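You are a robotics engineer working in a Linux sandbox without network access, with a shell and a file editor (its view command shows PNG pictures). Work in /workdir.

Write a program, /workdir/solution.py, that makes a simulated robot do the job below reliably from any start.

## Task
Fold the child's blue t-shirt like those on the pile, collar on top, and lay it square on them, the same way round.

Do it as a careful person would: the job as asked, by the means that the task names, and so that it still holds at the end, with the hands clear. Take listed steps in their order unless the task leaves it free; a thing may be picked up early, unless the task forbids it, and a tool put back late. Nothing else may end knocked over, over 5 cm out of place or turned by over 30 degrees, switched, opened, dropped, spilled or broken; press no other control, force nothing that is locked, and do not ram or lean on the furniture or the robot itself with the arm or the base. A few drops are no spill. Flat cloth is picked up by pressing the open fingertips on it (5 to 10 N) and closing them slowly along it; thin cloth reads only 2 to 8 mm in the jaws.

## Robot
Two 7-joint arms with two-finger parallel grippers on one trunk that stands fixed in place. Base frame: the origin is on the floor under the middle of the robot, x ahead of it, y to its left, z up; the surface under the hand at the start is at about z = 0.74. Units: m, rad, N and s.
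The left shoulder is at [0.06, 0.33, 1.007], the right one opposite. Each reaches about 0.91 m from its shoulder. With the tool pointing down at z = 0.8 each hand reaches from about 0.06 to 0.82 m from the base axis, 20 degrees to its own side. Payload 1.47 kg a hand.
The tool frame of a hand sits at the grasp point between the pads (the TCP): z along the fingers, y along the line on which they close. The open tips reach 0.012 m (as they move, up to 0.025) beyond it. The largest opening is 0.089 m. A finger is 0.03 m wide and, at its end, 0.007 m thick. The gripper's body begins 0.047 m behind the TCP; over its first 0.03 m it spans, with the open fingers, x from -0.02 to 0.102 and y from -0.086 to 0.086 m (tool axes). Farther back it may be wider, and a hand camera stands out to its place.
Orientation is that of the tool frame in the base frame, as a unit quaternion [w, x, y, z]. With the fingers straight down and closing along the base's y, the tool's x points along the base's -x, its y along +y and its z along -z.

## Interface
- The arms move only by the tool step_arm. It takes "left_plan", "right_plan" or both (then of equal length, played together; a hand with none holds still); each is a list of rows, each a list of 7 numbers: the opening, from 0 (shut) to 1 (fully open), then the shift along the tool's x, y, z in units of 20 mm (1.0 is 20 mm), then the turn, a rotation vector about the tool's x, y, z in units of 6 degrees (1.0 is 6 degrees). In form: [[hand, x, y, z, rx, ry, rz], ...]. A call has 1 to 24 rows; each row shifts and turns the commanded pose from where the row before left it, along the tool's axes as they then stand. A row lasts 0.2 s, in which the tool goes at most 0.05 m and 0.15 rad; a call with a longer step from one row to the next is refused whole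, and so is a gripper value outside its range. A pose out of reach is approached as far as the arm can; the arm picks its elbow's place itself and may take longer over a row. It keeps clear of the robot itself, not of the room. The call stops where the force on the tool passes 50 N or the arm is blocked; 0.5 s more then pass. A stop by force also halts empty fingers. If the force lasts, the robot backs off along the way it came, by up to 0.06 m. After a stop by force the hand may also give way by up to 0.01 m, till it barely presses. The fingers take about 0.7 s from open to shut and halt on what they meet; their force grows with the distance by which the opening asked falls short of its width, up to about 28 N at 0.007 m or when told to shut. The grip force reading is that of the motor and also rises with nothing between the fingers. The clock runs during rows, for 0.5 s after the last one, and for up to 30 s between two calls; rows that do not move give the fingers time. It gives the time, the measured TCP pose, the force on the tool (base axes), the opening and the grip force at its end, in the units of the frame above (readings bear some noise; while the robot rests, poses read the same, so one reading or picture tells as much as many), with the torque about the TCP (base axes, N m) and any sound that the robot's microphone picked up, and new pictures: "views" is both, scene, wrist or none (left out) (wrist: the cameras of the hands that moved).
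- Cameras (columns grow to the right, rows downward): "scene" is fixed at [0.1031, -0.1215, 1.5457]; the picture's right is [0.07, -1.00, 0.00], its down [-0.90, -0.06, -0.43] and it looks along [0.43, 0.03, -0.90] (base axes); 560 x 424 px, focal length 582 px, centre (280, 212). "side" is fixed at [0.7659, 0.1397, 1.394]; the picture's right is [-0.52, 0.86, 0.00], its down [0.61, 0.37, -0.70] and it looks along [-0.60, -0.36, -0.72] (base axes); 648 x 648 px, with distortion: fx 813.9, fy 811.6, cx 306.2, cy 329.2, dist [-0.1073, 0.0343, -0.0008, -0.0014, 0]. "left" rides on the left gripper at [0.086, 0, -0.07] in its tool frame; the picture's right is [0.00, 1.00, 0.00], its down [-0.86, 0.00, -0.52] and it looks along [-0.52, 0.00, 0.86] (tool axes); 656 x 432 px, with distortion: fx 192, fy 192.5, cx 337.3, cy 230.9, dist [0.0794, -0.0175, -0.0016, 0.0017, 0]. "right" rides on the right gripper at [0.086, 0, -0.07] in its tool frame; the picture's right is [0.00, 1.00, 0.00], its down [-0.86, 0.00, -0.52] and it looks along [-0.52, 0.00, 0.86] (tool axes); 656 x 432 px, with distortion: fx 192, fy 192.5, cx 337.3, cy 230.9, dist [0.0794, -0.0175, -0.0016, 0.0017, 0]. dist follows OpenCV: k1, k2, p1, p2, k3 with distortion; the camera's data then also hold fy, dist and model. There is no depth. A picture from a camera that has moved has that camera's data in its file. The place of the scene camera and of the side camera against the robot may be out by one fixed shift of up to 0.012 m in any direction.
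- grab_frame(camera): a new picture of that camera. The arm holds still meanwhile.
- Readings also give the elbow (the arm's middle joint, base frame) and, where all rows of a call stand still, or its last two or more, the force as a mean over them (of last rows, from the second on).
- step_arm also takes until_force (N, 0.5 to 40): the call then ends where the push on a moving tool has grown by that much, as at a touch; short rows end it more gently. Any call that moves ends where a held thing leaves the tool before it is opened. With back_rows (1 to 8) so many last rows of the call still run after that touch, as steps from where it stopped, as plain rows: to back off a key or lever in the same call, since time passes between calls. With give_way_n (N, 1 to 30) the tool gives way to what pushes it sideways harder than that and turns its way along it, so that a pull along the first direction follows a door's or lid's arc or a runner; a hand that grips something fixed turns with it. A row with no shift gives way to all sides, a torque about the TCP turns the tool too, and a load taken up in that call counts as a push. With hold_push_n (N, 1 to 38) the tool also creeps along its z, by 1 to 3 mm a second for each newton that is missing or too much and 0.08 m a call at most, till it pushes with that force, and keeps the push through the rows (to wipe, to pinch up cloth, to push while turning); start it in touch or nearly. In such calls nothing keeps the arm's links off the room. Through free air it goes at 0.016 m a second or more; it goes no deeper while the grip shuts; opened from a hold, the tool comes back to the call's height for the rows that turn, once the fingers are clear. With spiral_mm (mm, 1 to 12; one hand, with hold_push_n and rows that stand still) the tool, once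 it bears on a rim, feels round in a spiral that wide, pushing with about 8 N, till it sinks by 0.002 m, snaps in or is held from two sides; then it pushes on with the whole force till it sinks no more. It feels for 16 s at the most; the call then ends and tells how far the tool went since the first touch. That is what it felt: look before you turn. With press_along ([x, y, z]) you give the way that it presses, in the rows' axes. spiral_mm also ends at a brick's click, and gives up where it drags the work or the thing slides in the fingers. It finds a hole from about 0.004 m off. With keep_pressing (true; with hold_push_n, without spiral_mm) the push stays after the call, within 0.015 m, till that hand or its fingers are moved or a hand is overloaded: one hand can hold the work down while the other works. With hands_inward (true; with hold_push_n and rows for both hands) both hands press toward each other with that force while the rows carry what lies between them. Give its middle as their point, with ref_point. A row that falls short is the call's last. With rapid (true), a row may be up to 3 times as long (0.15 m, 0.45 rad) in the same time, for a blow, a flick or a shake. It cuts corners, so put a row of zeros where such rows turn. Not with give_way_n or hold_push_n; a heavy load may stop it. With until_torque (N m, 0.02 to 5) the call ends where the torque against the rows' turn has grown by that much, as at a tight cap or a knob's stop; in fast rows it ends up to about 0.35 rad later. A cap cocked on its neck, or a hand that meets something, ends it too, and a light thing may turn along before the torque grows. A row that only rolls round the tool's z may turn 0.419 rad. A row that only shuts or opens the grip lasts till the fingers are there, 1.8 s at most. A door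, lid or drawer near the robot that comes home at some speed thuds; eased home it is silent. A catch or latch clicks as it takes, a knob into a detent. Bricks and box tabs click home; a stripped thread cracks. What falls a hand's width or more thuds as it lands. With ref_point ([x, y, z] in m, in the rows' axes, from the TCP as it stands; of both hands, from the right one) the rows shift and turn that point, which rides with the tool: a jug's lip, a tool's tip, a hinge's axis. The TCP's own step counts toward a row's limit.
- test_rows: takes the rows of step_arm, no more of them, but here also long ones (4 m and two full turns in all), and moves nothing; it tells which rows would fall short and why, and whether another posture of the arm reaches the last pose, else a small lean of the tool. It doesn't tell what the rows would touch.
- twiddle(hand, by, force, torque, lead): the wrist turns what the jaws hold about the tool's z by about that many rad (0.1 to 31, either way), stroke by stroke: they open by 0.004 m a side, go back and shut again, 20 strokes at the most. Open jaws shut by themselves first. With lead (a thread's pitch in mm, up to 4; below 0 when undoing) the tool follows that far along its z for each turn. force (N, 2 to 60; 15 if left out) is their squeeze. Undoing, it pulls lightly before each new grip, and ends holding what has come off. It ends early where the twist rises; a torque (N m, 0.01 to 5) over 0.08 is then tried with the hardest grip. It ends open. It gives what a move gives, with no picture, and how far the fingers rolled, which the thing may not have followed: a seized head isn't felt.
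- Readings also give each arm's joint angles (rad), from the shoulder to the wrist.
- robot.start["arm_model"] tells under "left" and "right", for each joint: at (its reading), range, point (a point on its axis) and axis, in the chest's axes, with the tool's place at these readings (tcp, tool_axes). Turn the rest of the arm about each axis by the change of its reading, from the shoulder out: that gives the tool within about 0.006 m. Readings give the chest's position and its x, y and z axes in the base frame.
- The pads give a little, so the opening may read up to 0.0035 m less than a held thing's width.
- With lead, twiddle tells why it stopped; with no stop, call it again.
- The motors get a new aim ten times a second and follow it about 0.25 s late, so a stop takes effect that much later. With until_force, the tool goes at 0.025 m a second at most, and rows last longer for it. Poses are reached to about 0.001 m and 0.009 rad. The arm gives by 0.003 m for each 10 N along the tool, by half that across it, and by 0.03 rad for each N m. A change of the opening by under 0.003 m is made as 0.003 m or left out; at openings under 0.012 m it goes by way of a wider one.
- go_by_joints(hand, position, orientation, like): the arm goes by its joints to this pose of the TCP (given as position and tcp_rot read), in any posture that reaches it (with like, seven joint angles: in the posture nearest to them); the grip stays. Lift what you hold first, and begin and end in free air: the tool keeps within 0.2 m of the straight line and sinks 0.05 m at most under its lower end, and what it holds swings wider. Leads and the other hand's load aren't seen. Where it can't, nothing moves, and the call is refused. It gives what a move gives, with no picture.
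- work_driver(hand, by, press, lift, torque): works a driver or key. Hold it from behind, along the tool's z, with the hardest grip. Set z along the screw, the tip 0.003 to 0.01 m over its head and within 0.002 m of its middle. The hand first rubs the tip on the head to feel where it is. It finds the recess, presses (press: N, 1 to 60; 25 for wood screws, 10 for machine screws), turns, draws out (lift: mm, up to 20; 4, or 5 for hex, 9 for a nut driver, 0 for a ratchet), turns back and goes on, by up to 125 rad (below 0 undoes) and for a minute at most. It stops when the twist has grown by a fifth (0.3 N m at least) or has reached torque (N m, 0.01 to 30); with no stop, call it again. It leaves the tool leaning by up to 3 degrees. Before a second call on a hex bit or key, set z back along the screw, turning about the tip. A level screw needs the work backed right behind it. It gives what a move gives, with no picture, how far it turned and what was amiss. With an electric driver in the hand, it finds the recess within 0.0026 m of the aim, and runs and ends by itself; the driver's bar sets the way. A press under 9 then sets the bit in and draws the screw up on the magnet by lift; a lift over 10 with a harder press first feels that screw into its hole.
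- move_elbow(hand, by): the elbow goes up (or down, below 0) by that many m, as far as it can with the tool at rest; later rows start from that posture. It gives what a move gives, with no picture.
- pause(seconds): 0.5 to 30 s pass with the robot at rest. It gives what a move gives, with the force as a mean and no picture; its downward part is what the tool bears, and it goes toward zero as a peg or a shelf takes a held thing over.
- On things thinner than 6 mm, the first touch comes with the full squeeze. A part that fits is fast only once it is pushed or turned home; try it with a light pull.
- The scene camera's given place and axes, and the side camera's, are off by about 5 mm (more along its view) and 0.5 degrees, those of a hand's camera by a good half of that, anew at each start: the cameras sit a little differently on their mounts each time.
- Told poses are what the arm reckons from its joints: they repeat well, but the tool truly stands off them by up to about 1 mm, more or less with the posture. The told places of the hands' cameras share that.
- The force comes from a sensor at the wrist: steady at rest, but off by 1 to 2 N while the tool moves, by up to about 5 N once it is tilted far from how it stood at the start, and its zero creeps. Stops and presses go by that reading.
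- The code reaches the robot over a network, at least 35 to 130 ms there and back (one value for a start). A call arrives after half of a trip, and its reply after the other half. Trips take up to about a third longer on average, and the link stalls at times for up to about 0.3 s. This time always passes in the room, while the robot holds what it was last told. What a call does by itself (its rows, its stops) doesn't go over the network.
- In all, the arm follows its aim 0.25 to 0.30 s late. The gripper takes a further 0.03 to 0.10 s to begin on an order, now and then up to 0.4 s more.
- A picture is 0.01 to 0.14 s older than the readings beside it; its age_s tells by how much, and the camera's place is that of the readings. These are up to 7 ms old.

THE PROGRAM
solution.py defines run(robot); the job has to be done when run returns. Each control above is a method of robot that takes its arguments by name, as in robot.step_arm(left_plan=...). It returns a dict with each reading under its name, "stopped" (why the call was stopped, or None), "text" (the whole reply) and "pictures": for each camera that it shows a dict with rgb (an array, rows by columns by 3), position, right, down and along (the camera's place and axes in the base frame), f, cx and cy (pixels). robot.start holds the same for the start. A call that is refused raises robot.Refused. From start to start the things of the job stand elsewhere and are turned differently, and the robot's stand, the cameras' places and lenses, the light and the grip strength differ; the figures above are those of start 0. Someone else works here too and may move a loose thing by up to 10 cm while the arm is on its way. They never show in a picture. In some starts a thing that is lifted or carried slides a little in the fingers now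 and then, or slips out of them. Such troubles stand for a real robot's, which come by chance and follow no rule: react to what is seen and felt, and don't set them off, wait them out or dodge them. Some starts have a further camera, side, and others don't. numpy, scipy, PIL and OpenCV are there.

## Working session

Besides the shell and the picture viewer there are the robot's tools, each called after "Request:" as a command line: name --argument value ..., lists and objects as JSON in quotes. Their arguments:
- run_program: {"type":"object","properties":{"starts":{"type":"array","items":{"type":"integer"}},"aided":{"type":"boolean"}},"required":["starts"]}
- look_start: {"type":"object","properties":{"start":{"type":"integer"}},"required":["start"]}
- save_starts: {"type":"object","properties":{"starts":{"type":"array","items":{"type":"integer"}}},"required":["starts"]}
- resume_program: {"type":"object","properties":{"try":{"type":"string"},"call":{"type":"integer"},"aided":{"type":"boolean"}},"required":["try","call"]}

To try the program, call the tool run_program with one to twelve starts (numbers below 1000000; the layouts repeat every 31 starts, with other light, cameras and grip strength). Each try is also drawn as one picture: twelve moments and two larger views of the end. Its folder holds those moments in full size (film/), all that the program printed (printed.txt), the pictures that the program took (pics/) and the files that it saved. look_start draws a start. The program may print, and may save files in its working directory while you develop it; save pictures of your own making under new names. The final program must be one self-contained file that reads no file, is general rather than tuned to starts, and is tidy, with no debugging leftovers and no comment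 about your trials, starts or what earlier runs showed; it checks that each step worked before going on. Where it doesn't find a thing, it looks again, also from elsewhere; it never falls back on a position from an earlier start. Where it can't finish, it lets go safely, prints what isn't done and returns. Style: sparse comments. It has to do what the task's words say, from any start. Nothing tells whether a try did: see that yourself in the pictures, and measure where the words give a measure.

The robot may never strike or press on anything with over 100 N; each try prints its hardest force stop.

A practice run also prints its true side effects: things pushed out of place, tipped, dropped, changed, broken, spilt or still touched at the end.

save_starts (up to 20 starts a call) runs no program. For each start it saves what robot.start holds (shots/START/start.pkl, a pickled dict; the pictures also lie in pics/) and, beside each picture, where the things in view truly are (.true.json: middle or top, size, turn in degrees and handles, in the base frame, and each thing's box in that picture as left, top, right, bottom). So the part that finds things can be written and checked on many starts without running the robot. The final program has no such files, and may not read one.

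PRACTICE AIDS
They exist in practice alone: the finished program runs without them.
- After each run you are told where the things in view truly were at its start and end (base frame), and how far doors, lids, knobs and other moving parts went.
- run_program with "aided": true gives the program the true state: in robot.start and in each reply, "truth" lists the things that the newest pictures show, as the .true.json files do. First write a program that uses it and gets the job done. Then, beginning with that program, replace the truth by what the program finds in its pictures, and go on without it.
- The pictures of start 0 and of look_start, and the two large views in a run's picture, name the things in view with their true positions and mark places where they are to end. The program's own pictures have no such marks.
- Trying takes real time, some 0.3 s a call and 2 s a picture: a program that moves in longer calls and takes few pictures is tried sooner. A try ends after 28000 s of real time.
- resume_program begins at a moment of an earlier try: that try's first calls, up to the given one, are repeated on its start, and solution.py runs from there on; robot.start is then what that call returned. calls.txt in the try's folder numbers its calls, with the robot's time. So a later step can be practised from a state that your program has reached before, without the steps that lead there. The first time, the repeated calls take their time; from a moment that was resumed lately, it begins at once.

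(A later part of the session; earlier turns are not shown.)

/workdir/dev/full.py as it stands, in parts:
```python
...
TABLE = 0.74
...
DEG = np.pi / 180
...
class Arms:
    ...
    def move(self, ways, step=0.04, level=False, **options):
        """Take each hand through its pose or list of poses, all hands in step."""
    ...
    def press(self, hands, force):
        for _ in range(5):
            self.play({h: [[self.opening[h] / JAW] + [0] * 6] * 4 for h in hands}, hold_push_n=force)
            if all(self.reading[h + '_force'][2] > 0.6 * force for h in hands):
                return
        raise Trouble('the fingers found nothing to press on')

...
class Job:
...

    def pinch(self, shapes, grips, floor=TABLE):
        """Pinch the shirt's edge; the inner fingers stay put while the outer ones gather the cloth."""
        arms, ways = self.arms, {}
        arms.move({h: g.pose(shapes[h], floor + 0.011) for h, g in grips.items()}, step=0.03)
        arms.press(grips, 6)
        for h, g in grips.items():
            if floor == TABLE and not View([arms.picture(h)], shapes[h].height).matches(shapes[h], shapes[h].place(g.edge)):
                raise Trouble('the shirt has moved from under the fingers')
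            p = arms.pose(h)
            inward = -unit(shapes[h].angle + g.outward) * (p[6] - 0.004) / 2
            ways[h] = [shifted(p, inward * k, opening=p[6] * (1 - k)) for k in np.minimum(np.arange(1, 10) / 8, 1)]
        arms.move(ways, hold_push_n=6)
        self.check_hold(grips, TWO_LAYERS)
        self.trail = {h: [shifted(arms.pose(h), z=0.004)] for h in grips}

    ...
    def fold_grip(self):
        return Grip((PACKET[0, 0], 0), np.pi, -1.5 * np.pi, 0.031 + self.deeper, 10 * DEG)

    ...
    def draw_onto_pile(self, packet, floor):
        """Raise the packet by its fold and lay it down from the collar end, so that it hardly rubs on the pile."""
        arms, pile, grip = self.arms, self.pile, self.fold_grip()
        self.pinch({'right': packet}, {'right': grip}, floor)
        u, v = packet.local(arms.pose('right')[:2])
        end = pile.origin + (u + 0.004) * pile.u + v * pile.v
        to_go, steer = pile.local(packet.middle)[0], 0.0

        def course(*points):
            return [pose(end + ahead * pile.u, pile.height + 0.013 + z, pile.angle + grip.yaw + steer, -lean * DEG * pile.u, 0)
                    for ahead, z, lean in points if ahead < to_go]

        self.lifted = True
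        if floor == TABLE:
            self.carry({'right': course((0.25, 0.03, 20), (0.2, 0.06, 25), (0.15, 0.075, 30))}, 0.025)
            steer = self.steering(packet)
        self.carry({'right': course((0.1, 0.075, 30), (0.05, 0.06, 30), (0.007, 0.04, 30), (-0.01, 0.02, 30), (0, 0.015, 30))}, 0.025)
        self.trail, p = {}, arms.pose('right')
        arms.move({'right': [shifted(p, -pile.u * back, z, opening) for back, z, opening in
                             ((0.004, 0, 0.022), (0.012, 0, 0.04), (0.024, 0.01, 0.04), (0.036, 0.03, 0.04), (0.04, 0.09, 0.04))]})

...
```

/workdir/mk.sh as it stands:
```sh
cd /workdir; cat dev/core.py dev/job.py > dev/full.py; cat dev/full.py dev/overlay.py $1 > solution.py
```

```bash
cd /workdir && cat dev/overlay.py; echo ------; cat dev/t1.py; echo ------; cat dev/t.py; echo -----; cat dev/meas.py; echo ----; cat dev/res.sh; ls; ls dev
```

```text
# ======== development overlay ========
import pickle as _pk, traceback as _tb
_LOG = open('log.txt', 'w', buffering=1)
_S = {'n': 0, 'truth': [], 'k': 0, 'job': None}


def _log(*a):
    print('%6.1f' % _S['job'].arms.reading['t'] if _S['job'] else '', *a, file=_LOG)


def _f(sh):
    return '(%.3f %.3f) %.1f size %.3f %.3f h %.3f' % (*sh.origin, sh.angle / DEG, *sh.size, sh.height)


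def _truth():
    for t in _S['truth']:
        if 'neck' in t:
            _log('     T', 'own', [c[:2] for c in t['own_corners']], 'cor', [c[:2] for c in t['corners']], 'top', t['top_z'], 'neck', t['neck'])
        elif 'folded' in t['name'] and t['centre'][2] > 0.76 and _S.get('P') != t['centre']:
            _S['P'] = t['centre']
            _log('     P', t['centre'], t['yaw'] + 90)


def _picture(self, hand):
    r = self.robot.grab_frame(camera=hand)
    _S['truth'] = r.get('truth', [])
    _S['n'] += 1
    pic = dict(r['pictures'][hand], hidden=list(self.spheres()), n=_S['n'])
    _pk.dump({k: v for k, v in pic.items() if k != 'rgb'}, open('h%03d.pkl' % _S['n'], 'wb'))
    _S['last'] = pic
    return pic


Arms.picture = _picture
_view_init, _matches = View.__init__, View.matches


def _vi(self, pictures, height):
    _view_init(self, pictures, height)
    self.pictures, self.h = pictures, height
    _S['view'] = self


def _m(self, shape, near=None):
    ok = _matches(self, shape, near)
    _S['k'] += 1
    mis = [round(float(self.misfit(shape, m, near)), 3) for m in (0, 0.005, 0.01)]
    if not ok and mis[2] > 0.3 and near is None and shape.size[0] > 0.3:
        return ok
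    _log('   fit', _S['k'], 'pics', [p['n'] for p in self.pictures], _f(shape), 'mis', mis, '' if ok else 'NO MATCH')
    tot = W = 0
    for p in self.pictures:
        rgb, w = top_view(p, self.h)
        tot, W = tot + rgb * w[..., None], W + w
    im = np.uint8(255 * np.clip(tot / np.maximum(W, 1e-9)[..., None] / 255, 0, 1) ** 0.8)[..., ::-1].copy()
    half = 0.3 if shape.size[0] > 0.3 and near is None else 0.15
    k = 0.3 / half
    im = cv2.resize(im, None, fx=k, fy=k, interpolation=cv2.INTER_CUBIC)
    px = lambda p: np.int32(np.round(((np.asarray(p) - ORIGIN) / CELL + 0.5) * k - 0.5))[..., ::-1]
    cv2.polylines(im, [px(shape.place(shape.outline))], True, (0, 0, 255), 1)
    c = px(shape.middle if near is None else near)
    im = cv2.getRectSubPix(im, (300, 300), (float(c[0]) + .5, float(c[1]) + .5))[::-1, ::-1].copy()
    cv2.putText(im, str(_S['k']), (3, 14), 0, 0.5, (0, 255, 0) if ok else (0, 0, 255), 2)
    cv2.imwrite('fit%03d.png' % _S['k'], im)
    return ok


View.__init__, View.matches = _vi, _m


def _wrap(cls, name, after=None):
    f = getattr(cls, name)

    def g(self, *a, **k):
        if cls is Job:
            _S['job'] = self
            if not after: _log('>', name, *[x for x in a if isinstance(x, str)])
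        try:
            out = f(self, *a, **k)
        except Trouble as e:
            _log('!!', name, e)
            _log([l for l in _S['job'].arms.reading['text'].split('\n') if 'reach' in l or 'joint ang' in l or 'stop' in l])
            raise
        if after:
            after(self, out, *a)
        return out
    setattr(cls, name, g)


for _n in ('fold_side', 'fold_across', 'set_behind_pile', 'draw_onto_pile', 'slide', 'let_go'):
    _wrap(Job, _n)
_wrap(Job, 'find_shirt', lambda s, o, *a: (_log('  shirt', _f(s.shirt)), _truth()))
_wrap(Job, 'find_folded', lambda s, o, sh, *a: (_log('  pile' if sh is s.pile else '  packet', _f(o)), _truth()))
_wrap(Job, 'find_pile', lambda s, *a: (_log('  pile', _f(s.pile)), _truth()))
_play = Arms.play


def _p(self, plans, **o):
    _S['calls'] = _S.get('calls', 0) + 1
    try:
        _play(self, plans, **o)
    finally:
        r = self.reading
        if o or r['stopped'] or min(self.opening[h] for h in plans) < 0.001:
            _log('      call', _S['calls'] + _S['n'], *['%s tip %s F %s w %.4f j3 %.1f' % (h[0], self.pose(h)[:3].round(3).tolist(), r[h + '_force'], self.width(h), r[h + '_joint angles'][2]) for h in plans], r['stopped'] or '')


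Arms.play = _p
_eo = Arms.elbows_out


def _e(self):
    a = [np.round(self.reading[h + '_joint angles'], 1).tolist() for h in SIDE]
    _eo(self)
    _log('   elbows', a, [np.round(self.reading[h + '_joint angles'], 1).tolist() for h in SIDE])


Arms.elbows_out = _e
_oh = Job.overhang


def _o(self):
    out = _oh(self)
    _truth()
    View([_S['last']], 0.795).matches(replace(self.pile, height=0.795))
    _log('   overhang %.3f %.3f' % out)
    return out


Job.overhang = _o
_cip = Job.check_in_place


def _c(self, hand, shape):
    try:
        _cip(self, hand, shape)
    except Trouble:
        _log('   CIP FAILED')
        if not globals().get('LENIENT'): raise
    finally:
        v = _S['view']
        _log('   inplace pic', _S['n'], _f(shape), [round(float(v.misfit(replace(shape, origin=shape.origin + d), 0.02, shape.middle + d, 0.3)), 2) for d in np.array([(0, 0), (0.04, 0), (-0.04, 0), (0, 0.04), (0, -0.04)])])


Job.check_in_place = _c
_st = Job.steering


def _s2(self, packet):
    out = _st(self, packet)
    _truth()
    n = [t['neck'] for t in _S['truth'] if 'neck' in t]
    _log('   steer %.1f pic %d before %.0f' % (out / DEG, _S['n'], 1000 * self.pile.local(packet.place((0.098, 0)))[1]), 'true neck', n and np.round(1000 * self.pile.local(np.array(n[0][:2]))).tolist())
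    return out


Job.steering = _s2
_run = run


def run(robot):
    try:
        (globals().get('trial') or _run)(robot)
    except Exception:
        print(_tb.format_exc()[-250:]); _log(_tb.format_exc())
    _truth()
------
def setup(robot, pile, packet):
    j = Job(robot); _S['job'] = j
    j.pile = Shape(PACKET, np.array(pile[:2]), pile[2] * DEG, np.array([0.218 / 0.22, 1]), 0.769)
    j.packet = Shape(PACKET, np.array(packet[:2]), packet[2] * DEG, np.ones(2), 0.755)
    return j

def snap(j, *cams):
    for c in cams:
        j.arms.picture(c) if c in SIDE else j.arms.robot.grab_frame(camera=c)

def state(j, tag=''):
    j.arms.picture('right')
    for t in _S['truth']:
        if 'neck' in t:
            L = lambda p: np.round(j.pile.local(np.array(p)[..., :2]) * 1000).astype(int).tolist()
            c = np.array(t['corners']); c = c[np.argsort(j.pile.local(c[:, :2])[:, 0])]
            _log('  ST', tag, 'hand', L(j.arms.pose('right')), 'w %.4f' % j.arms.width('right'), 'centre', L(t['centre']), 'neck', L(t['neck']), int((t['neck'][2] - TABLE) * 1000), 'hem', L(t['own_corners'][:2]), 'cor', L(c))

COURSE = [(0.25, 0.03, 20), (0.2, 0.06, 25), (0.15, 0.075, 30), (0.1, 0.075, 30), (0.05, 0.06, 30), (0.007, 0.04, 30), (-0.01, 0.02, 30), (0, 0.015, 30)]

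def pull(j, dv=0.0, bite=0.031, course=COURSE, steps=True, du=0.005):
    arms, pile = j.arms, j.pile
    packet = j.find_folded(j.packet, 5); state(j, 'staged')
    grip = Grip((-0.11, dv), np.pi, -1.5 * np.pi, bite, 10 * DEG)
    packet = j.hover(packet, {'right': grip}, 0.09)['right']
    j.pinch({'right': packet}, {'right': grip}); state(j, 'pinched')
    u, v = packet.local(arms.pose('right')[:2])
    end = pile.origin + (u + du) * pile.u + v * pile.v
    way = [pose(end + u * pile.u, pile.height + 0.013 + z, pile.angle + grip.yaw, -lean * DEG * pile.u, 0) for u, z, lean in course]
    for p in (way if steps else [way]):
        arms.move({'right': p}, 0.025); state(j)
    p = arms.pose('right')
    arms.move({'right': [shifted(p, -pile.u * back, z, opening) for back, z, opening in
                         ((0.004, 0, 0.022), (0.012, 0, 0.04), (0.024, 0.01, 0.04), (0.036, 0.03, 0.04), (0.04, 0.09, 0.04))]})
    j.overhang(); state(j, 'end')

S60 = (0.455, -0.367, 3), (0.72, -0.355, 3)
S57 = (0.381, -0.264, 5), (0.65, -0.24, 5)
S62 = (0.36, -0.483, -10), (0.625, -0.53, -10)
S55 = (0.405, -0.435, 29), (0.64, -0.305, 29)

def held(j, course=COURSE, steps=False, step=0.025, end=(-0.071, -0.001)):
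    arms, pile = j.arms, j.pile
    arms.opening['right'] = 0
    end = pile.origin + end[0] * pile.u + end[1] * pile.v
    way = [pose(end + u * pile.u, pile.height + 0.013 + z, pile.angle - 1.5 * np.pi, -lean * DEG * pile.u, 0) for u, z, lean in course]
    for p in (way if steps else [way]):
        arms.move({'right': p}, step); state(j)

def steer(j, course, end=(-0.071, -0.001)):
    arms, pile = j.arms, j.pile
    arms.opening['right'] = 0
    end = pile.origin + end[0] * pile.u + end[1] * pile.v
    for u, z, lean, v, yaw, roll in course:
        arms.move({'right': pose(end + u * pile.u + v * pile.v, pile.height + 0.013 + z, pile.angle - 1.5 * np.pi + yaw * DEG, -lean * DEG * pile.u + roll * DEG * pile.v, 0)}, 0.025); state(j)

REL = ((0.004, 0, 0.022), (0.012, 0, 0.04), (0.024, 0.01, 0.04), (0.036, 0.03, 0.04), (0.04, 0.09, 0.04))
def pull2(j, bite=0.031, lean=10, force=6, course=COURSE, du=0.004, rel=REL, rows=8, dv=0.0, extra=0.01, trace=False):
    arms, pile = j.arms, j.pile
    packet = j.find_folded(j.packet, 5)
    grip = Grip((-0.11, dv), np.pi, -1.5 * np.pi, bite, lean * DEG)
    packet = j.hover(packet, {'right': grip}, 0.09)['right']
    arms.move({'right': grip.pose(packet, TABLE + 0.011)}, step=0.03)
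    arms.press(['right'], force)
    p = arms.pose('right'); inward = packet.u * (p[6] - 0.004) / 2
    arms.move({'right': [shifted(p, inward * k, opening=p[6] * (1 - k)) for k in np.minimum(np.arange(1, rows + 2) / rows, 1)]}, hold_push_n=force)
    u, v = packet.local(arms.pose('right')[:2])
    end = pile.origin + (u + du) * pile.u + v * pile.v
    way = lambda pts, st: [pose(end + u * pile.u, pile.height + 0.013 + z, pile.angle + grip.yaw + st, -l * DEG * pile.u, 0) for u, z, l in pts]
    arms.move({'right': way([c for c in course if c[0] >= 0.15], 0)}, 0.025)
    st = j.steering(packet)
    w = way([c for c in course if c[0] < 0.15], st)
    for p in (w if trace else [w]):
        arms.move({'right': p}, 0.025)
        if trace: state(j)
    p = arms.pose('right')
    arms.move({'right': [shifted(p, -pile.u * back, z, opening) for back, z, opening in rel]})
    j.overhang(); state(j, 'end')
    _log('   top', [t['top_z'] for t in _S['truth'] if 'neck' in t])

S87 = (0.385, -0.538, -7), (0.655, -0.57, -7)
S64 = (0.496, -0.427, 34), (0.72, -0.275, 34)
S69 = (0.376, -0.437, -20), (0.63, -0.53, -20)
------
def trial(robot):
    pull2(setup(robot, *S87), course=[(0.25, 0.03, 35), (0.2, 0.06, 50), (0.15, 0.075, 50), (0.1, 0.075, 50), (0.05, 0.06, 50), (0.007, 0.04, 50), (-0.01, 0.025, 50), (0, 0.02, 50)])
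-----
import sys,glob,re,numpy as np,ast
# meas.py run: truth measures of strip, packet and end state
run=sys.argv[1]
dirs=[f'/workdir/runs/{run}_start{s}' for s in sys.argv[2:]] or sorted(glob.glob(f'/workdir/runs/{run}_*'),key=lambda d:int(d.split('start')[-1]))
def T(l):
    m=re.search(r'own (\[\[.*?\]\]) cor (\[\[.*?\]\]) top (\S+) neck (\[.*?\])',l); return [np.array(ast.literal_eval(x)) for x in m.groups()]
for d in dirs:
    L=open(d+'/log.txt').read().split('\n'); out=d.split('start')[-1].ljust(5); last=None; P=None; st={}; step=''
    for l in L:
        if ' T own' in l: last=T(l)
        m=re.search(r' P \[(.*?)\] (\S+)',l)
        if m: P=np.array([float(x) for x in m.group(1).split(',')])[:2],np.radians(float(m.group(2)))
        for k in ('fold_across','set_behind','draw_onto'):
            if '> '+k in l and k not in st: st[k]=last
    if 'fold_across' in st and st['fold_across']:
        own,cor,top,neck=st['fold_across']; c=cor[np.argsort(cor[:,0])]; h,s=c[:2],c[2:]
        u=neck[:2]-h.mean(0); u/=np.linalg.norm(u); v=np.array([-u[1],u[0]]); f=lambda p:np.round(np.sort((p-neck[:2])@v)*1000).astype(int).tolist()
        out+=' strip hem %3.0f sh %s own %s top %.0f |'%(np.linalg.norm(h[0]-h[1])*1000,f(s),f(own[:2]),(top-.74)*1000)
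    if 'set_behind' in st and st['set_behind']:
        own,cor,top,neck=st['set_behind']; c=cor[np.argsort(cor[:,0])]; f=c[2:]; v=f[0]-f[1]; W=np.linalg.norm(v); v*=np.sign(v[1])/W; u=np.array([v[1],-v[0]])
        out+=' pack W %3.0f L %3.0f over %2.0f neckv %3.0f top %.0f |'%(W*1000,(f.mean(0)-neck[:2])@u*1000,(own[:2].mean(0)-neck[:2])@u*1000,(neck[:2]-f.mean(0))@v*1000,(top-.74)*1000)
    if 'draw_onto' in st and P:
        own,cor,top,neck=last; u=np.array([np.cos(P[1]),np.sin(P[1])]); R=np.array([u,[-u[1],u[0]]]); c=(cor-P[0])@R.T; c=c[np.argsort(c[:,0])]
        c=np.r_[c[:2][np.argsort(c[:2,1])],c[2:][np.argsort(c[2:,1])]]
        out+=' end '+' '.join('%4.0f,%3.0f'%tuple(p*1000) for p in c)+' neck %3.0f,%3.0f top %.0f'%(*((neck[:2]-P[0])@R.T*1000),(top-.782)*1000)
    print(out)
----
for r in "$@"; do d=$(ls -d /workdir/runs/$r*); echo "$r $(grep -h -E 'steer|ST end|  top|!!' $d/log.txt | cut -c8- | sed 's/pic [0-9]* //; s/hand [^w]*w 0.0... //' | tr '\n' ' ' | tr -s ' ') $(grep ' call ' $d/log.txt | tail -3 | sed -E 's/.* w 0.00([0-9]+).*/\1/' | tr '\n' '>') $(grep ' P \[' $d/log.txt | tail -1 | cut -c12-)"; done
dev
mk.sh
out
pics
runs
shots
solution.py
start0
core.py
core_v1.py
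core_v2.py
crop.py
e1.py
e10.py
e11.py
e12.py
e13.py
e2.py
e3.py
e4.py
e5.py
e6.py
e7.py
e8.py
e9.py
ends.py
fits.py
full.py
g3.py
grid.py
hem.py
job.py
job_v1.py
job_v2.py
layouts.json
lib0.py
lib1.py
load.py
meas.py
mock.py
mont.py
overlay.py
overview.py
p1.py
p2.py
p3.py
reach.py
res.sh
rr.py
rv.py
seq.py
sheet.py
side.py
stats.py
t.py
t1.py
t_survey.py
vis.py
```

```bash
cd /workdir && cp dev/core.py dev/core_v3.py && cp dev/job.py dev/job_v3.py && python - <<'E'
s=open('dev/job.py').read()
s=s.replace("def pinch(self, shapes, grips, floor=TABLE):","def pinch(self, shapes, grips, floor=TABLE, force=6):")
s=s.replace("arms.press(grips, 6)","arms.press(grips, force)")
s=s.replace("arms.move(ways, hold_push_n=6)","arms.move(ways, hold_push_n=force)")
s=s.replace("0.031 + self.deeper, 10 * DEG)","0.037 + self.deeper, 10 * DEG)")
s=s.replace("self.pinch({'right': packet}, {'right': grip}, floor)","self.pinch({'right': packet}, {'right': grip}, floor, 9.5)")
s=s.replace("(u + 0.004) * pile.u","(u + 0.003) * pile.u")
open('dev/job.py','w').write(s)
E
sh mk.sh && python dev/mock.py dev/full.py 0 1 2 | tail -5
```

```text
0 t129 j7 2.5 lean fold_sr:6 fold_sl:6 slide:0 find_s:0 fold_a:10 slideP:0 draw_o:23 gap fold_a:31 :37 
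1 t113 j7 2.5 lean fold_sr:6 fold_sl:6 fold_a:10 slideP:0 draw_o:30 gap fold_a:31 :37 
2 t125 j7 2.5 lean fold_sr:6 fold_sl:6 slide:0 find_s:0 fold_a:10 slideP:0 draw_o:30 gap fold_a:31 :37 
```

Request:
run_program --starts '[64,69,62,55,60,67,68,70,72,73,74,76]' --aided true

```text
start 64: the program ran to its end; ended at 172 s after 107 calls; force stops 0; side effects: none; picture: runs/048_start64/film.png
truly, at the start (base frame, m): small blue t-shirt middle [0.477, 0.035, 0.742], its own corners (two of the hem, then the upper outer ends) [[0.265, -0.155, 0.742], [0.229, 0.176, 0.742], [0.564, 0.298, 0.743], [0.618, -0.204, 0.743]], the middle of its top edge [0.679, 0.056, 0.742], 100% lying open; folded blue t-shirt middle [0.496, -0.427, 0.771], turned -56.0 degrees; folded blue t-shirt middle [0.501, -0.421, 0.75], turned -59.0 degrees
truly, at the end (base frame, m): small blue t-shirt middle [0.497, -0.428, 0.794], its own corners (two of the hem, then the upper outer ends) [[0.548, -0.338, 0.791], [0.593, -0.408, 0.791], [0.53, -0.398, 0.786], [0.547, -0.447, 0.795]], the middle of its top edge [0.588, -0.363, 0.783], 27% lying open; folded blue t-shirt middle [0.496, -0.427, 0.771], turned -56.0 degrees; folded blue t-shirt middle [0.501, -0.421, 0.75], turned -59.0 degrees; wash basket middle [0.62, 0.56, 0.782], turned -90.0 degrees

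start 69: the program ran to its end; ended at 163 s after 98 calls; force stops 0; side effects: none; picture: runs/048_start69/film.png
truly, at the start (base frame, m): small blue t-shirt middle [0.478, 0.073, 0.742], its own corners (two of the hem, then the upper outer ends) [[0.223, -0.054, 0.742], [0.276, 0.274, 0.742], [0.632, 0.304, 0.743], [0.551, -0.194, 0.743]], the middle of its top edge [0.678, 0.041, 0.742], 100% lying open; folded blue t-shirt middle [0.376, -0.437, 0.771], turned -110.0 degrees; folded blue t-shirt middle [0.385, -0.434, 0.75], turned -113.0 degrees
truly, at the end (base frame, m): small blue t-shirt middle [0.372, -0.436, 0.793], its own corners (two of the hem, then the upper outer ends) [[0.471, -0.436, 0.791], [0.442, -0.493, 0.792], [0.42, -0.432, 0.787], [0.374, -0.479, 0.802]], the middle of its top edge [0.478, -0.474, 0.783], 28% lying open; folded blue t-shirt middle [0.376, -0.437, 0.771], turned -110.0 degrees; folded blue t-shirt middle [0.385, -0.434, 0.75], turned -113.0 degrees; wash basket middle [0.62, 0.56, 0.782], turned -90.0 degrees

start 62: the program ran to its end; ended at 172 s after 105 calls; force stops 0; side effects: none; picture: runs/048_start62/film.png
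truly, at the start (base frame, m): small blue t-shirt middle [0.481, -0.068, 0.742], its own corners (two of the hem, then the upper outer ends) [[0.235, -0.212, 0.742], [0.266, 0.119, 0.742], [0.619, 0.172, 0.743], [0.572, -0.33, 0.743]], the middle of its top edge [0.683, -0.087, 0.742], 100% lying open; folded blue t-shirt middle [0.36, -0.483, 0.771], turned -100.0 degrees; folded blue t-shirt middle [0.37, -0.486, 0.75], turned -103.0 degrees
truly, at the end (base frame, m): small blue t-shirt middle [0.354, -0.476, 0.792], its own corners (two of the hem, then the upper outer ends) [[0.448, -0.443, 0.791], [0.436, -0.526, 0.791], [0.4, -0.452, 0.787], [0.372, -0.522, 0.795]], the middle of its top edge [0.466, -0.485, 0.783], 28% lying open; folded blue t-shirt middle [0.36, -0.483, 0.771], turned -100.0 degrees; folded blue t-shirt middle [0.37, -0.486, 0.75], turned -103.0 degrees

start 55: the program ran to its end; ended at 173 s after 108 calls; force stops 0; side effects: none; picture: runs/048_start55/film.png
truly, at the start (base frame, m): small blue t-shirt middle [0.476, 0.043, 0.742], its own corners (two of the hem, then the upper outer ends) [[0.269, -0.153, 0.742], [0.224, 0.177, 0.742], [0.556, 0.308, 0.743], [0.623, -0.192, 0.743]], the middle of its top edge [0.677, 0.07, 0.742], 100% lying open; folded blue t-shirt middle [0.405, -0.435, 0.771], turned -61.0 degrees; folded blue t-shirt middle [0.411, -0.431, 0.75], turned -64.0 degrees
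truly, at the end (base frame, m): small blue t-shirt middle [0.407, -0.438, 0.794], its own corners (two of the hem, then the upper outer ends) [[0.466, -0.361, 0.791], [0.49, -0.417, 0.791], [0.428, -0.38, 0.791], [0.455, -0.458, 0.795]], the middle of its top edge [0.505, -0.381, 0.781], 28% lying open; folded blue t-shirt middle [0.405, -0.435, 0.771], turned -61.0 degrees; folded blue t-shirt middle [0.411, -0.431, 0.75], turned -64.0 degrees; wash basket middle [0.62, 0.56, 0.782], turned -90.0 degrees

start 60: the program ran to its end; ended at 171 s after 107 calls; force stops 0; side effects: none; picture: runs/048_start60/film.png
truly, at the start (base frame, m): small blue t-shirt middle [0.544, 0.075, 0.742], its own corners (two of the hem, then the upper outer ends) [[0.325, -0.108, 0.742], [0.301, 0.224, 0.742], [0.64, 0.335, 0.743], [0.677, -0.169, 0.743]], the middle of its top edge [0.746, 0.089, 0.742], 100% lying open; folded blue t-shirt middle [0.455, -0.367, 0.771], turned -87.0 degrees; folded blue t-shirt middle [0.466, -0.361, 0.75], turned -90.0 degrees
truly, at the end (base frame, m): small blue t-shirt middle [0.456, -0.366, 0.794], its own corners (two of the hem, then the upper outer ends) [[0.544, -0.328, 0.791], [0.542, -0.392, 0.79], [0.497, -0.327, 0.791], [0.481, -0.41, 0.795]], the middle of its top edge [0.567, -0.36, 0.783], 27% lying open; folded blue t-shirt middle [0.455, -0.367, 0.771], turned -87.0 degrees; folded blue t-shirt middle [0.466, -0.361, 0.75], turned -90.0 degrees

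start 67: the program ran to its end; ended at 158 s after 96 calls; force stops 0; side effects: none; picture: runs/048_start67/film.png
truly, at the start (base frame, m): small blue t-shirt middle [0.452, 0.011, 0.742], its own corners (two of the hem, then the upper outer ends) [[0.226, -0.162, 0.742], [0.215, 0.17, 0.742], [0.559, 0.267, 0.743], [0.575, -0.237, 0.743]], the middle of its top edge [0.655, 0.018, 0.742], 100% lying open; folded blue t-shirt middle [0.434, -0.423, 0.771], turned -72.0 degrees; folded blue t-shirt middle [0.443, -0.413, 0.75], turned -74.0 degrees
truly, at the end (base frame, m): small blue t-shirt middle [0.435, -0.423, 0.794], its own corners (two of the hem, then the upper outer ends) [[0.514, -0.356, 0.791], [0.536, -0.428, 0.791], [0.457, -0.38, 0.787], [0.476, -0.46, 0.795]], the middle of its top edge [0.539, -0.388, 0.784], 27% lying open; folded blue t-shirt middle [0.434, -0.423, 0.771], turned -72.0 degrees; folded blue t-shirt middle [0.443, -0.413, 0.75], turned -74.0 degrees; wash basket middle [0.62, 0.56, 0.782], turned -90.0 degrees

start 68: the program ran to its end; ended at 170 s after 109 calls; force stops 0; side effects: none; picture: runs/048_start68/film.png
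truly, at the start (base frame, m): small blue t-shirt middle [0.501, 0.053, 0.742], its own corners (two of the hem, then the upper outer ends) [[0.255, -0.091, 0.742], [0.286, 0.24, 0.742], [0.639, 0.293, 0.743], [0.591, -0.21, 0.743]], the middle of its top edge [0.703, 0.033, 0.742], 100% lying open; folded blue t-shirt middle [0.417, -0.432, 0.771], turned -79.0 degrees; folded blue t-shirt middle [0.428, -0.42, 0.75], turned -82.0 degrees; wash basket middle [0.62, 0.56, 0.782], turned -90.0 degrees
truly, at the end (base frame, m): small blue t-shirt middle [0.413, -0.424, 0.793], its own corners (two of the hem, then the upper outer ends) [[0.493, -0.361, 0.797], [0.517, -0.437, 0.791], [0.48, -0.443, 0.79], [0.41, -0.447, 0.796]], the middle of its top edge [0.52, -0.394, 0.785], 28% lying open; folded blue t-shirt middle [0.417, -0.432, 0.771], turned -79.0 degrees; folded blue t-shirt middle [0.428, -0.42, 0.75], turned -82.0 degrees; wash basket middle [0.62, 0.56, 0.782], turned -90.0 degrees

start 70: the program ran to its end; ended at 168 s after 106 calls; force stops 0; side effects: none; picture: runs/048_start70/film.png
truly, at the start (base frame, m): small blue t-shirt middle [0.49, 0.008, 0.742], its own corners (two of the hem, then the upper outer ends) [[0.265, -0.167, 0.742], [0.252, 0.165, 0.742], [0.595, 0.265, 0.743], [0.615, -0.239, 0.743]], the middle of its top edge [0.693, 0.017, 0.742], 100% lying open; folded blue t-shirt middle [0.37, -0.38, 0.771], turned -87.0 degrees; folded blue t-shirt middle [0.381, -0.375, 0.75], turned -90.0 degrees
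truly, at the end (base frame, m): small blue t-shirt middle [0.366, -0.378, 0.793], its own corners (two of the hem, then the upper outer ends) [[0.452, -0.326, 0.791], [0.461, -0.406, 0.791], [0.402, -0.454, 0.792], [0.403, -0.376, 0.786]], the middle of its top edge [0.477, -0.367, 0.783], 28% lying open; folded blue t-shirt middle [0.37, -0.38, 0.771], turned -87.0 degrees; folded blue t-shirt middle [0.381, -0.375, 0.75], turned -90.0 degrees; wash basket middle [0.62, 0.56, 0.782], turned -90.0 degrees

start 72: the program ran to its end; ended at 160 s after 97 calls; force stops 0; side effects: none; picture: runs/048_start72/film.png
truly, at the start (base frame, m): small blue t-shirt middle [0.489, 0.054, 0.742], its own corners (two of the hem, then the upper outer ends) [[0.234, -0.074, 0.742], [0.286, 0.255, 0.742], [0.642, 0.286, 0.743], [0.563, -0.213, 0.743]], the middle of its top edge [0.689, 0.023, 0.742], 100% lying open; folded blue t-shirt middle [0.454, -0.426, 0.771], turned -115.0 degrees; folded blue t-shirt middle [0.463, -0.422, 0.75], turned -118.0 degrees; wash basket middle [0.62, 0.56, 0.782], turned -90.0 degrees
truly, at the end (base frame, m): small blue t-shirt middle [0.446, -0.421, 0.793], its own corners (two of the hem, then the upper outer ends) [[0.548, -0.419, 0.79], [0.513, -0.486, 0.791], [0.485, -0.407, 0.787], [0.444, -0.473, 0.795]], the middle of its top edge [0.552, -0.46, 0.783], 28% lying open; folded blue t-shirt middle [0.454, -0.426, 0.771], turned -115.0 degrees; folded blue t-shirt middle [0.463, -0.422, 0.75], turned -118.0 degrees

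start 73: the program ran to its end; ended at 177 s after 106 calls; force stops 0; side effects: none; picture: runs/048_start73/film.png
truly, at the start (base frame, m): small blue t-shirt middle [0.481, 0.039, 0.742], its own corners (two of the hem, then the upper outer ends) [[0.278, -0.161, 0.742], [0.227, 0.168, 0.742], [0.556, 0.306, 0.743], [0.633, -0.193, 0.743]], the middle of its top edge [0.681, 0.07, 0.742], 100% lying open; folded blue t-shirt middle [0.387, -0.364, 0.771], turned -80.0 degrees; folded blue t-shirt middle [0.398, -0.353, 0.75], turned -83.0 degrees
truly, at the end (base frame, m): small blue t-shirt middle [0.384, -0.361, 0.793], its own corners (two of the hem, then the upper outer ends) [[0.465, -0.303, 0.791], [0.475, -0.368, 0.791], [0.411, -0.313, 0.798], [0.425, -0.406, 0.795]], the middle of its top edge [0.491, -0.334, 0.784], 26% lying open; folded blue t-shirt middle [0.387, -0.364, 0.771], turned -80.0 degrees; folded blue t-shirt middle [0.398, -0.353, 0.75], turned -83.0 degrees; wash basket middle [0.62, 0.56, 0.782], turned -90.0 degrees

start 74: the program ran to its end; ended at 165 s after 106 calls; force stops 0; side effects: none; picture: runs/048_start74/film.png
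truly, at the start (base frame, m): small blue t-shirt middle [0.475, 0.057, 0.742], its own corners (two of the hem, then the upper outer ends) [[0.242, -0.108, 0.742], [0.245, 0.225, 0.742], [0.592, 0.309, 0.743], [0.588, -0.196, 0.743]], the middle of its top edge [0.678, 0.056, 0.742], 100% lying open; folded blue t-shirt middle [0.458, -0.428, 0.771], turned -75.0 degrees; folded blue t-shirt middle [0.468, -0.415, 0.75], turned -77.0 degrees
truly, at the end (base frame, m): small blue t-shirt middle [0.457, -0.425, 0.793], its own corners (two of the hem, then the upper outer ends) [[0.53, -0.363, 0.79], [0.547, -0.437, 0.79], [0.481, -0.38, 0.789], [0.503, -0.463, 0.796]], the middle of its top edge [0.567, -0.386, 0.782], 28% lying open; folded blue t-shirt middle [0.458, -0.428, 0.771], turned -75.0 degrees; folded blue t-shirt middle [0.468, -0.415, 0.75], turned -77.0 degrees; wash basket middle [0.62, 0.56, 0.782], turned -90.0 degrees

start 76: the program ran to its end; ended at 174 s after 108 calls; force stops 0; side effects: none; picture: runs/048_start76/film.png
truly, at the start (base frame, m): small blue t-shirt middle [0.495, 0.053, 0.742], its own corners (two of the hem, then the upper outer ends) [[0.289, -0.144, 0.742], [0.243, 0.186, 0.742], [0.574, 0.319, 0.743], [0.644, -0.181, 0.743]], the middle of its top edge [0.696, 0.081, 0.742], 100% lying open; folded blue t-shirt middle [0.412, -0.443, 0.771], turned -98.0 degrees; folded blue t-shirt middle [0.422, -0.447, 0.75], turned -101.0 degrees
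truly, at the end (base frame, m): small blue t-shirt middle [0.414, -0.448, 0.793], its own corners (two of the hem, then the upper outer ends) [[0.503, -0.423, 0.789], [0.499, -0.487, 0.791], [0.461, -0.42, 0.793], [0.449, -0.497, 0.796]], the middle of its top edge [0.524, -0.462, 0.782], 27% lying open; folded blue t-shirt middle [0.412, -0.443, 0.771], turned -98.0 degrees; folded blue t-shirt middle [0.422, -0.447, 0.75], turned -101.0 degrees; wash basket middle [0.62, 0.56, 0.782], turned -90.0 degrees
```

```bash
cd /workdir && python dev/meas.py 048; for d in runs/048_*; do echo $d $(grep -h -E 'steer|overhang|!!' $d/log.txt | cut -c8-| tr -s ' ') $(grep ' call ' $d/log.txt | tail -3 | sed -E 's/.* w 0.0([0-9]+).*/\1/' | tr '\n' '>'); cat $d/printed.txt; done; cd dev && python g3.py 048
```

```text
55    strip hem 175 sh [-92, 91] own [-30, 22] top 32 | pack W 189 L 214 over 34 neckv   4 top 32 | end  -97,-92 -104, 80  111,-96  104, 88 neck 114, -1 top 32
60    strip hem 188 sh [-82, 99] own [-31, 33] top 22 | pack W 193 L 210 over 32 neckv -13 top 37 | end  -97,-82  -96, 92  101,-92   97, 99 neck 112,  1 top 40
62    strip hem 196 sh [-89, 98] own [-42, 43] top 24 | pack W 200 L 213 over 27 neckv  -8 top 33 | end  -99,-90 -112, 90  102,-88   93,107 neck 105, 16 top 35
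64    strip hem 187 sh [-92, 91] own [-37, 33] top 23 | pack W 189 L 218 over 32 neckv  -0 top 32 | end  -98,-86 -107, 81  107,-87   99, 97 neck 112,  2 top 35
67    strip hem 185 sh [-90, 89] own [-35, 30] top 29 | pack W 189 L 212 over 23 neckv  -1 top 32 | end  -98,-84 -101, 87  105,-94  103, 90 neck 111,  1 top 38
68    strip hem 199 sh [-88, 97] own [-43, 44] top 23 | pack W 197 L 211 over 19 neckv   4 top 32 | end  -95,-89 -111, 88  106,-79   90,113 neck 108, 18 top 35
69    strip hem 178 sh [-88, 97] own [-24, 24] top 23 | pack W 194 L 210 over 29 neckv  -0 top 33 | end -100,-91 -104, 91   98,-99  101, 90 neck 109,  0 top 31
70    strip hem 194 sh [-92, 90] own [-40, 42] top 23 | pack W 196 L 213 over 25 neckv   7 top 32 | end  -96,-93 -112, 84  101,-88   85,107 neck 108,  7 top 33
72    strip hem 186 sh [-87, 92] own [-37, 33] top 23 | pack W 189 L 214 over 30 neckv   5 top 35 | end -104,-85 -115, 89  101,-85   93, 95 neck 103, 11 top 36
73    strip hem 180 sh [-88, 92] own [-34, 26] top 22 | pack W 188 L 213 over 29 neckv  -3 top 36 | end  -99,-79 -106, 89  105,-77   88,107 neck 108, 11 top 42
74    strip hem 184 sh [-82, 92] own [-35, 31] top 23 | pack W 190 L 222 over 38 neckv -10 top 31 | end -103,-81 -105, 90  107,-75  107, 97 neck 116, 12 top 32
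76    strip hem 177 sh [-92, 92] own [-27, 26] top 28 | pack W 195 L 213 over 35 neckv   1 top 32 | end  -90,-98 -101, 80  104,-101  101, 84 neck 114, -3 top 38
runs/048_start55 steer 11.2 pic 38 before -1 true neck [227.0, -12.0] overhang 0.010 0.010 085>064>064>
runs/048_start60 steer 1.8 pic 38 before 2 true neck [219.0, 2.0] overhang 0.009 0.013 080>065>065>
runs/048_start62 steer 0.8 pic 38 before 7 true neck [219.0, 4.0] overhang 0.003 0.016 087>076>071>
runs/048_start64 steer 14.0 pic 38 before 6 true neck [222.0, -19.0] overhang 0.013 0.008 072>043>043>
runs/048_start67 steer 11.9 pic 34 before 1 true neck [216.0, -12.0] overhang 0.012 0.007 084>075>075>
runs/048_start68 steer 7.6 pic 38 before 10 true neck [205.0, 0.0] overhang 0.009 0.016 089>076>076>
runs/048_start69 steer 3.9 pic 34 before -1 true neck [217.0, -2.0] overhang 0.008 0.013 088>076>072>
runs/048_start70 steer 6.5 pic 38 before 8 true neck [222.0, -7.0] overhang 0.005 0.011 071>068>068>
runs/048_start72 steer 3.5 pic 34 before 8 true neck [220.0, -4.0] overhang -0.001 0.008 075>073>073>
runs/048_start73 steer 3.8 pic 38 before -1 true neck [222.0, 3.0] overhang 0.010 0.011 068>043>043>
runs/048_start74 steer 8.3 pic 38 before -7 true neck [223.0, 2.0] overhang 0.014 0.005 075>073>073>
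runs/048_start76 steer -0.0 pic 38 before 2 true neck [234.0, -2.0] overhang 0.011 0.017 043>043>043>
```

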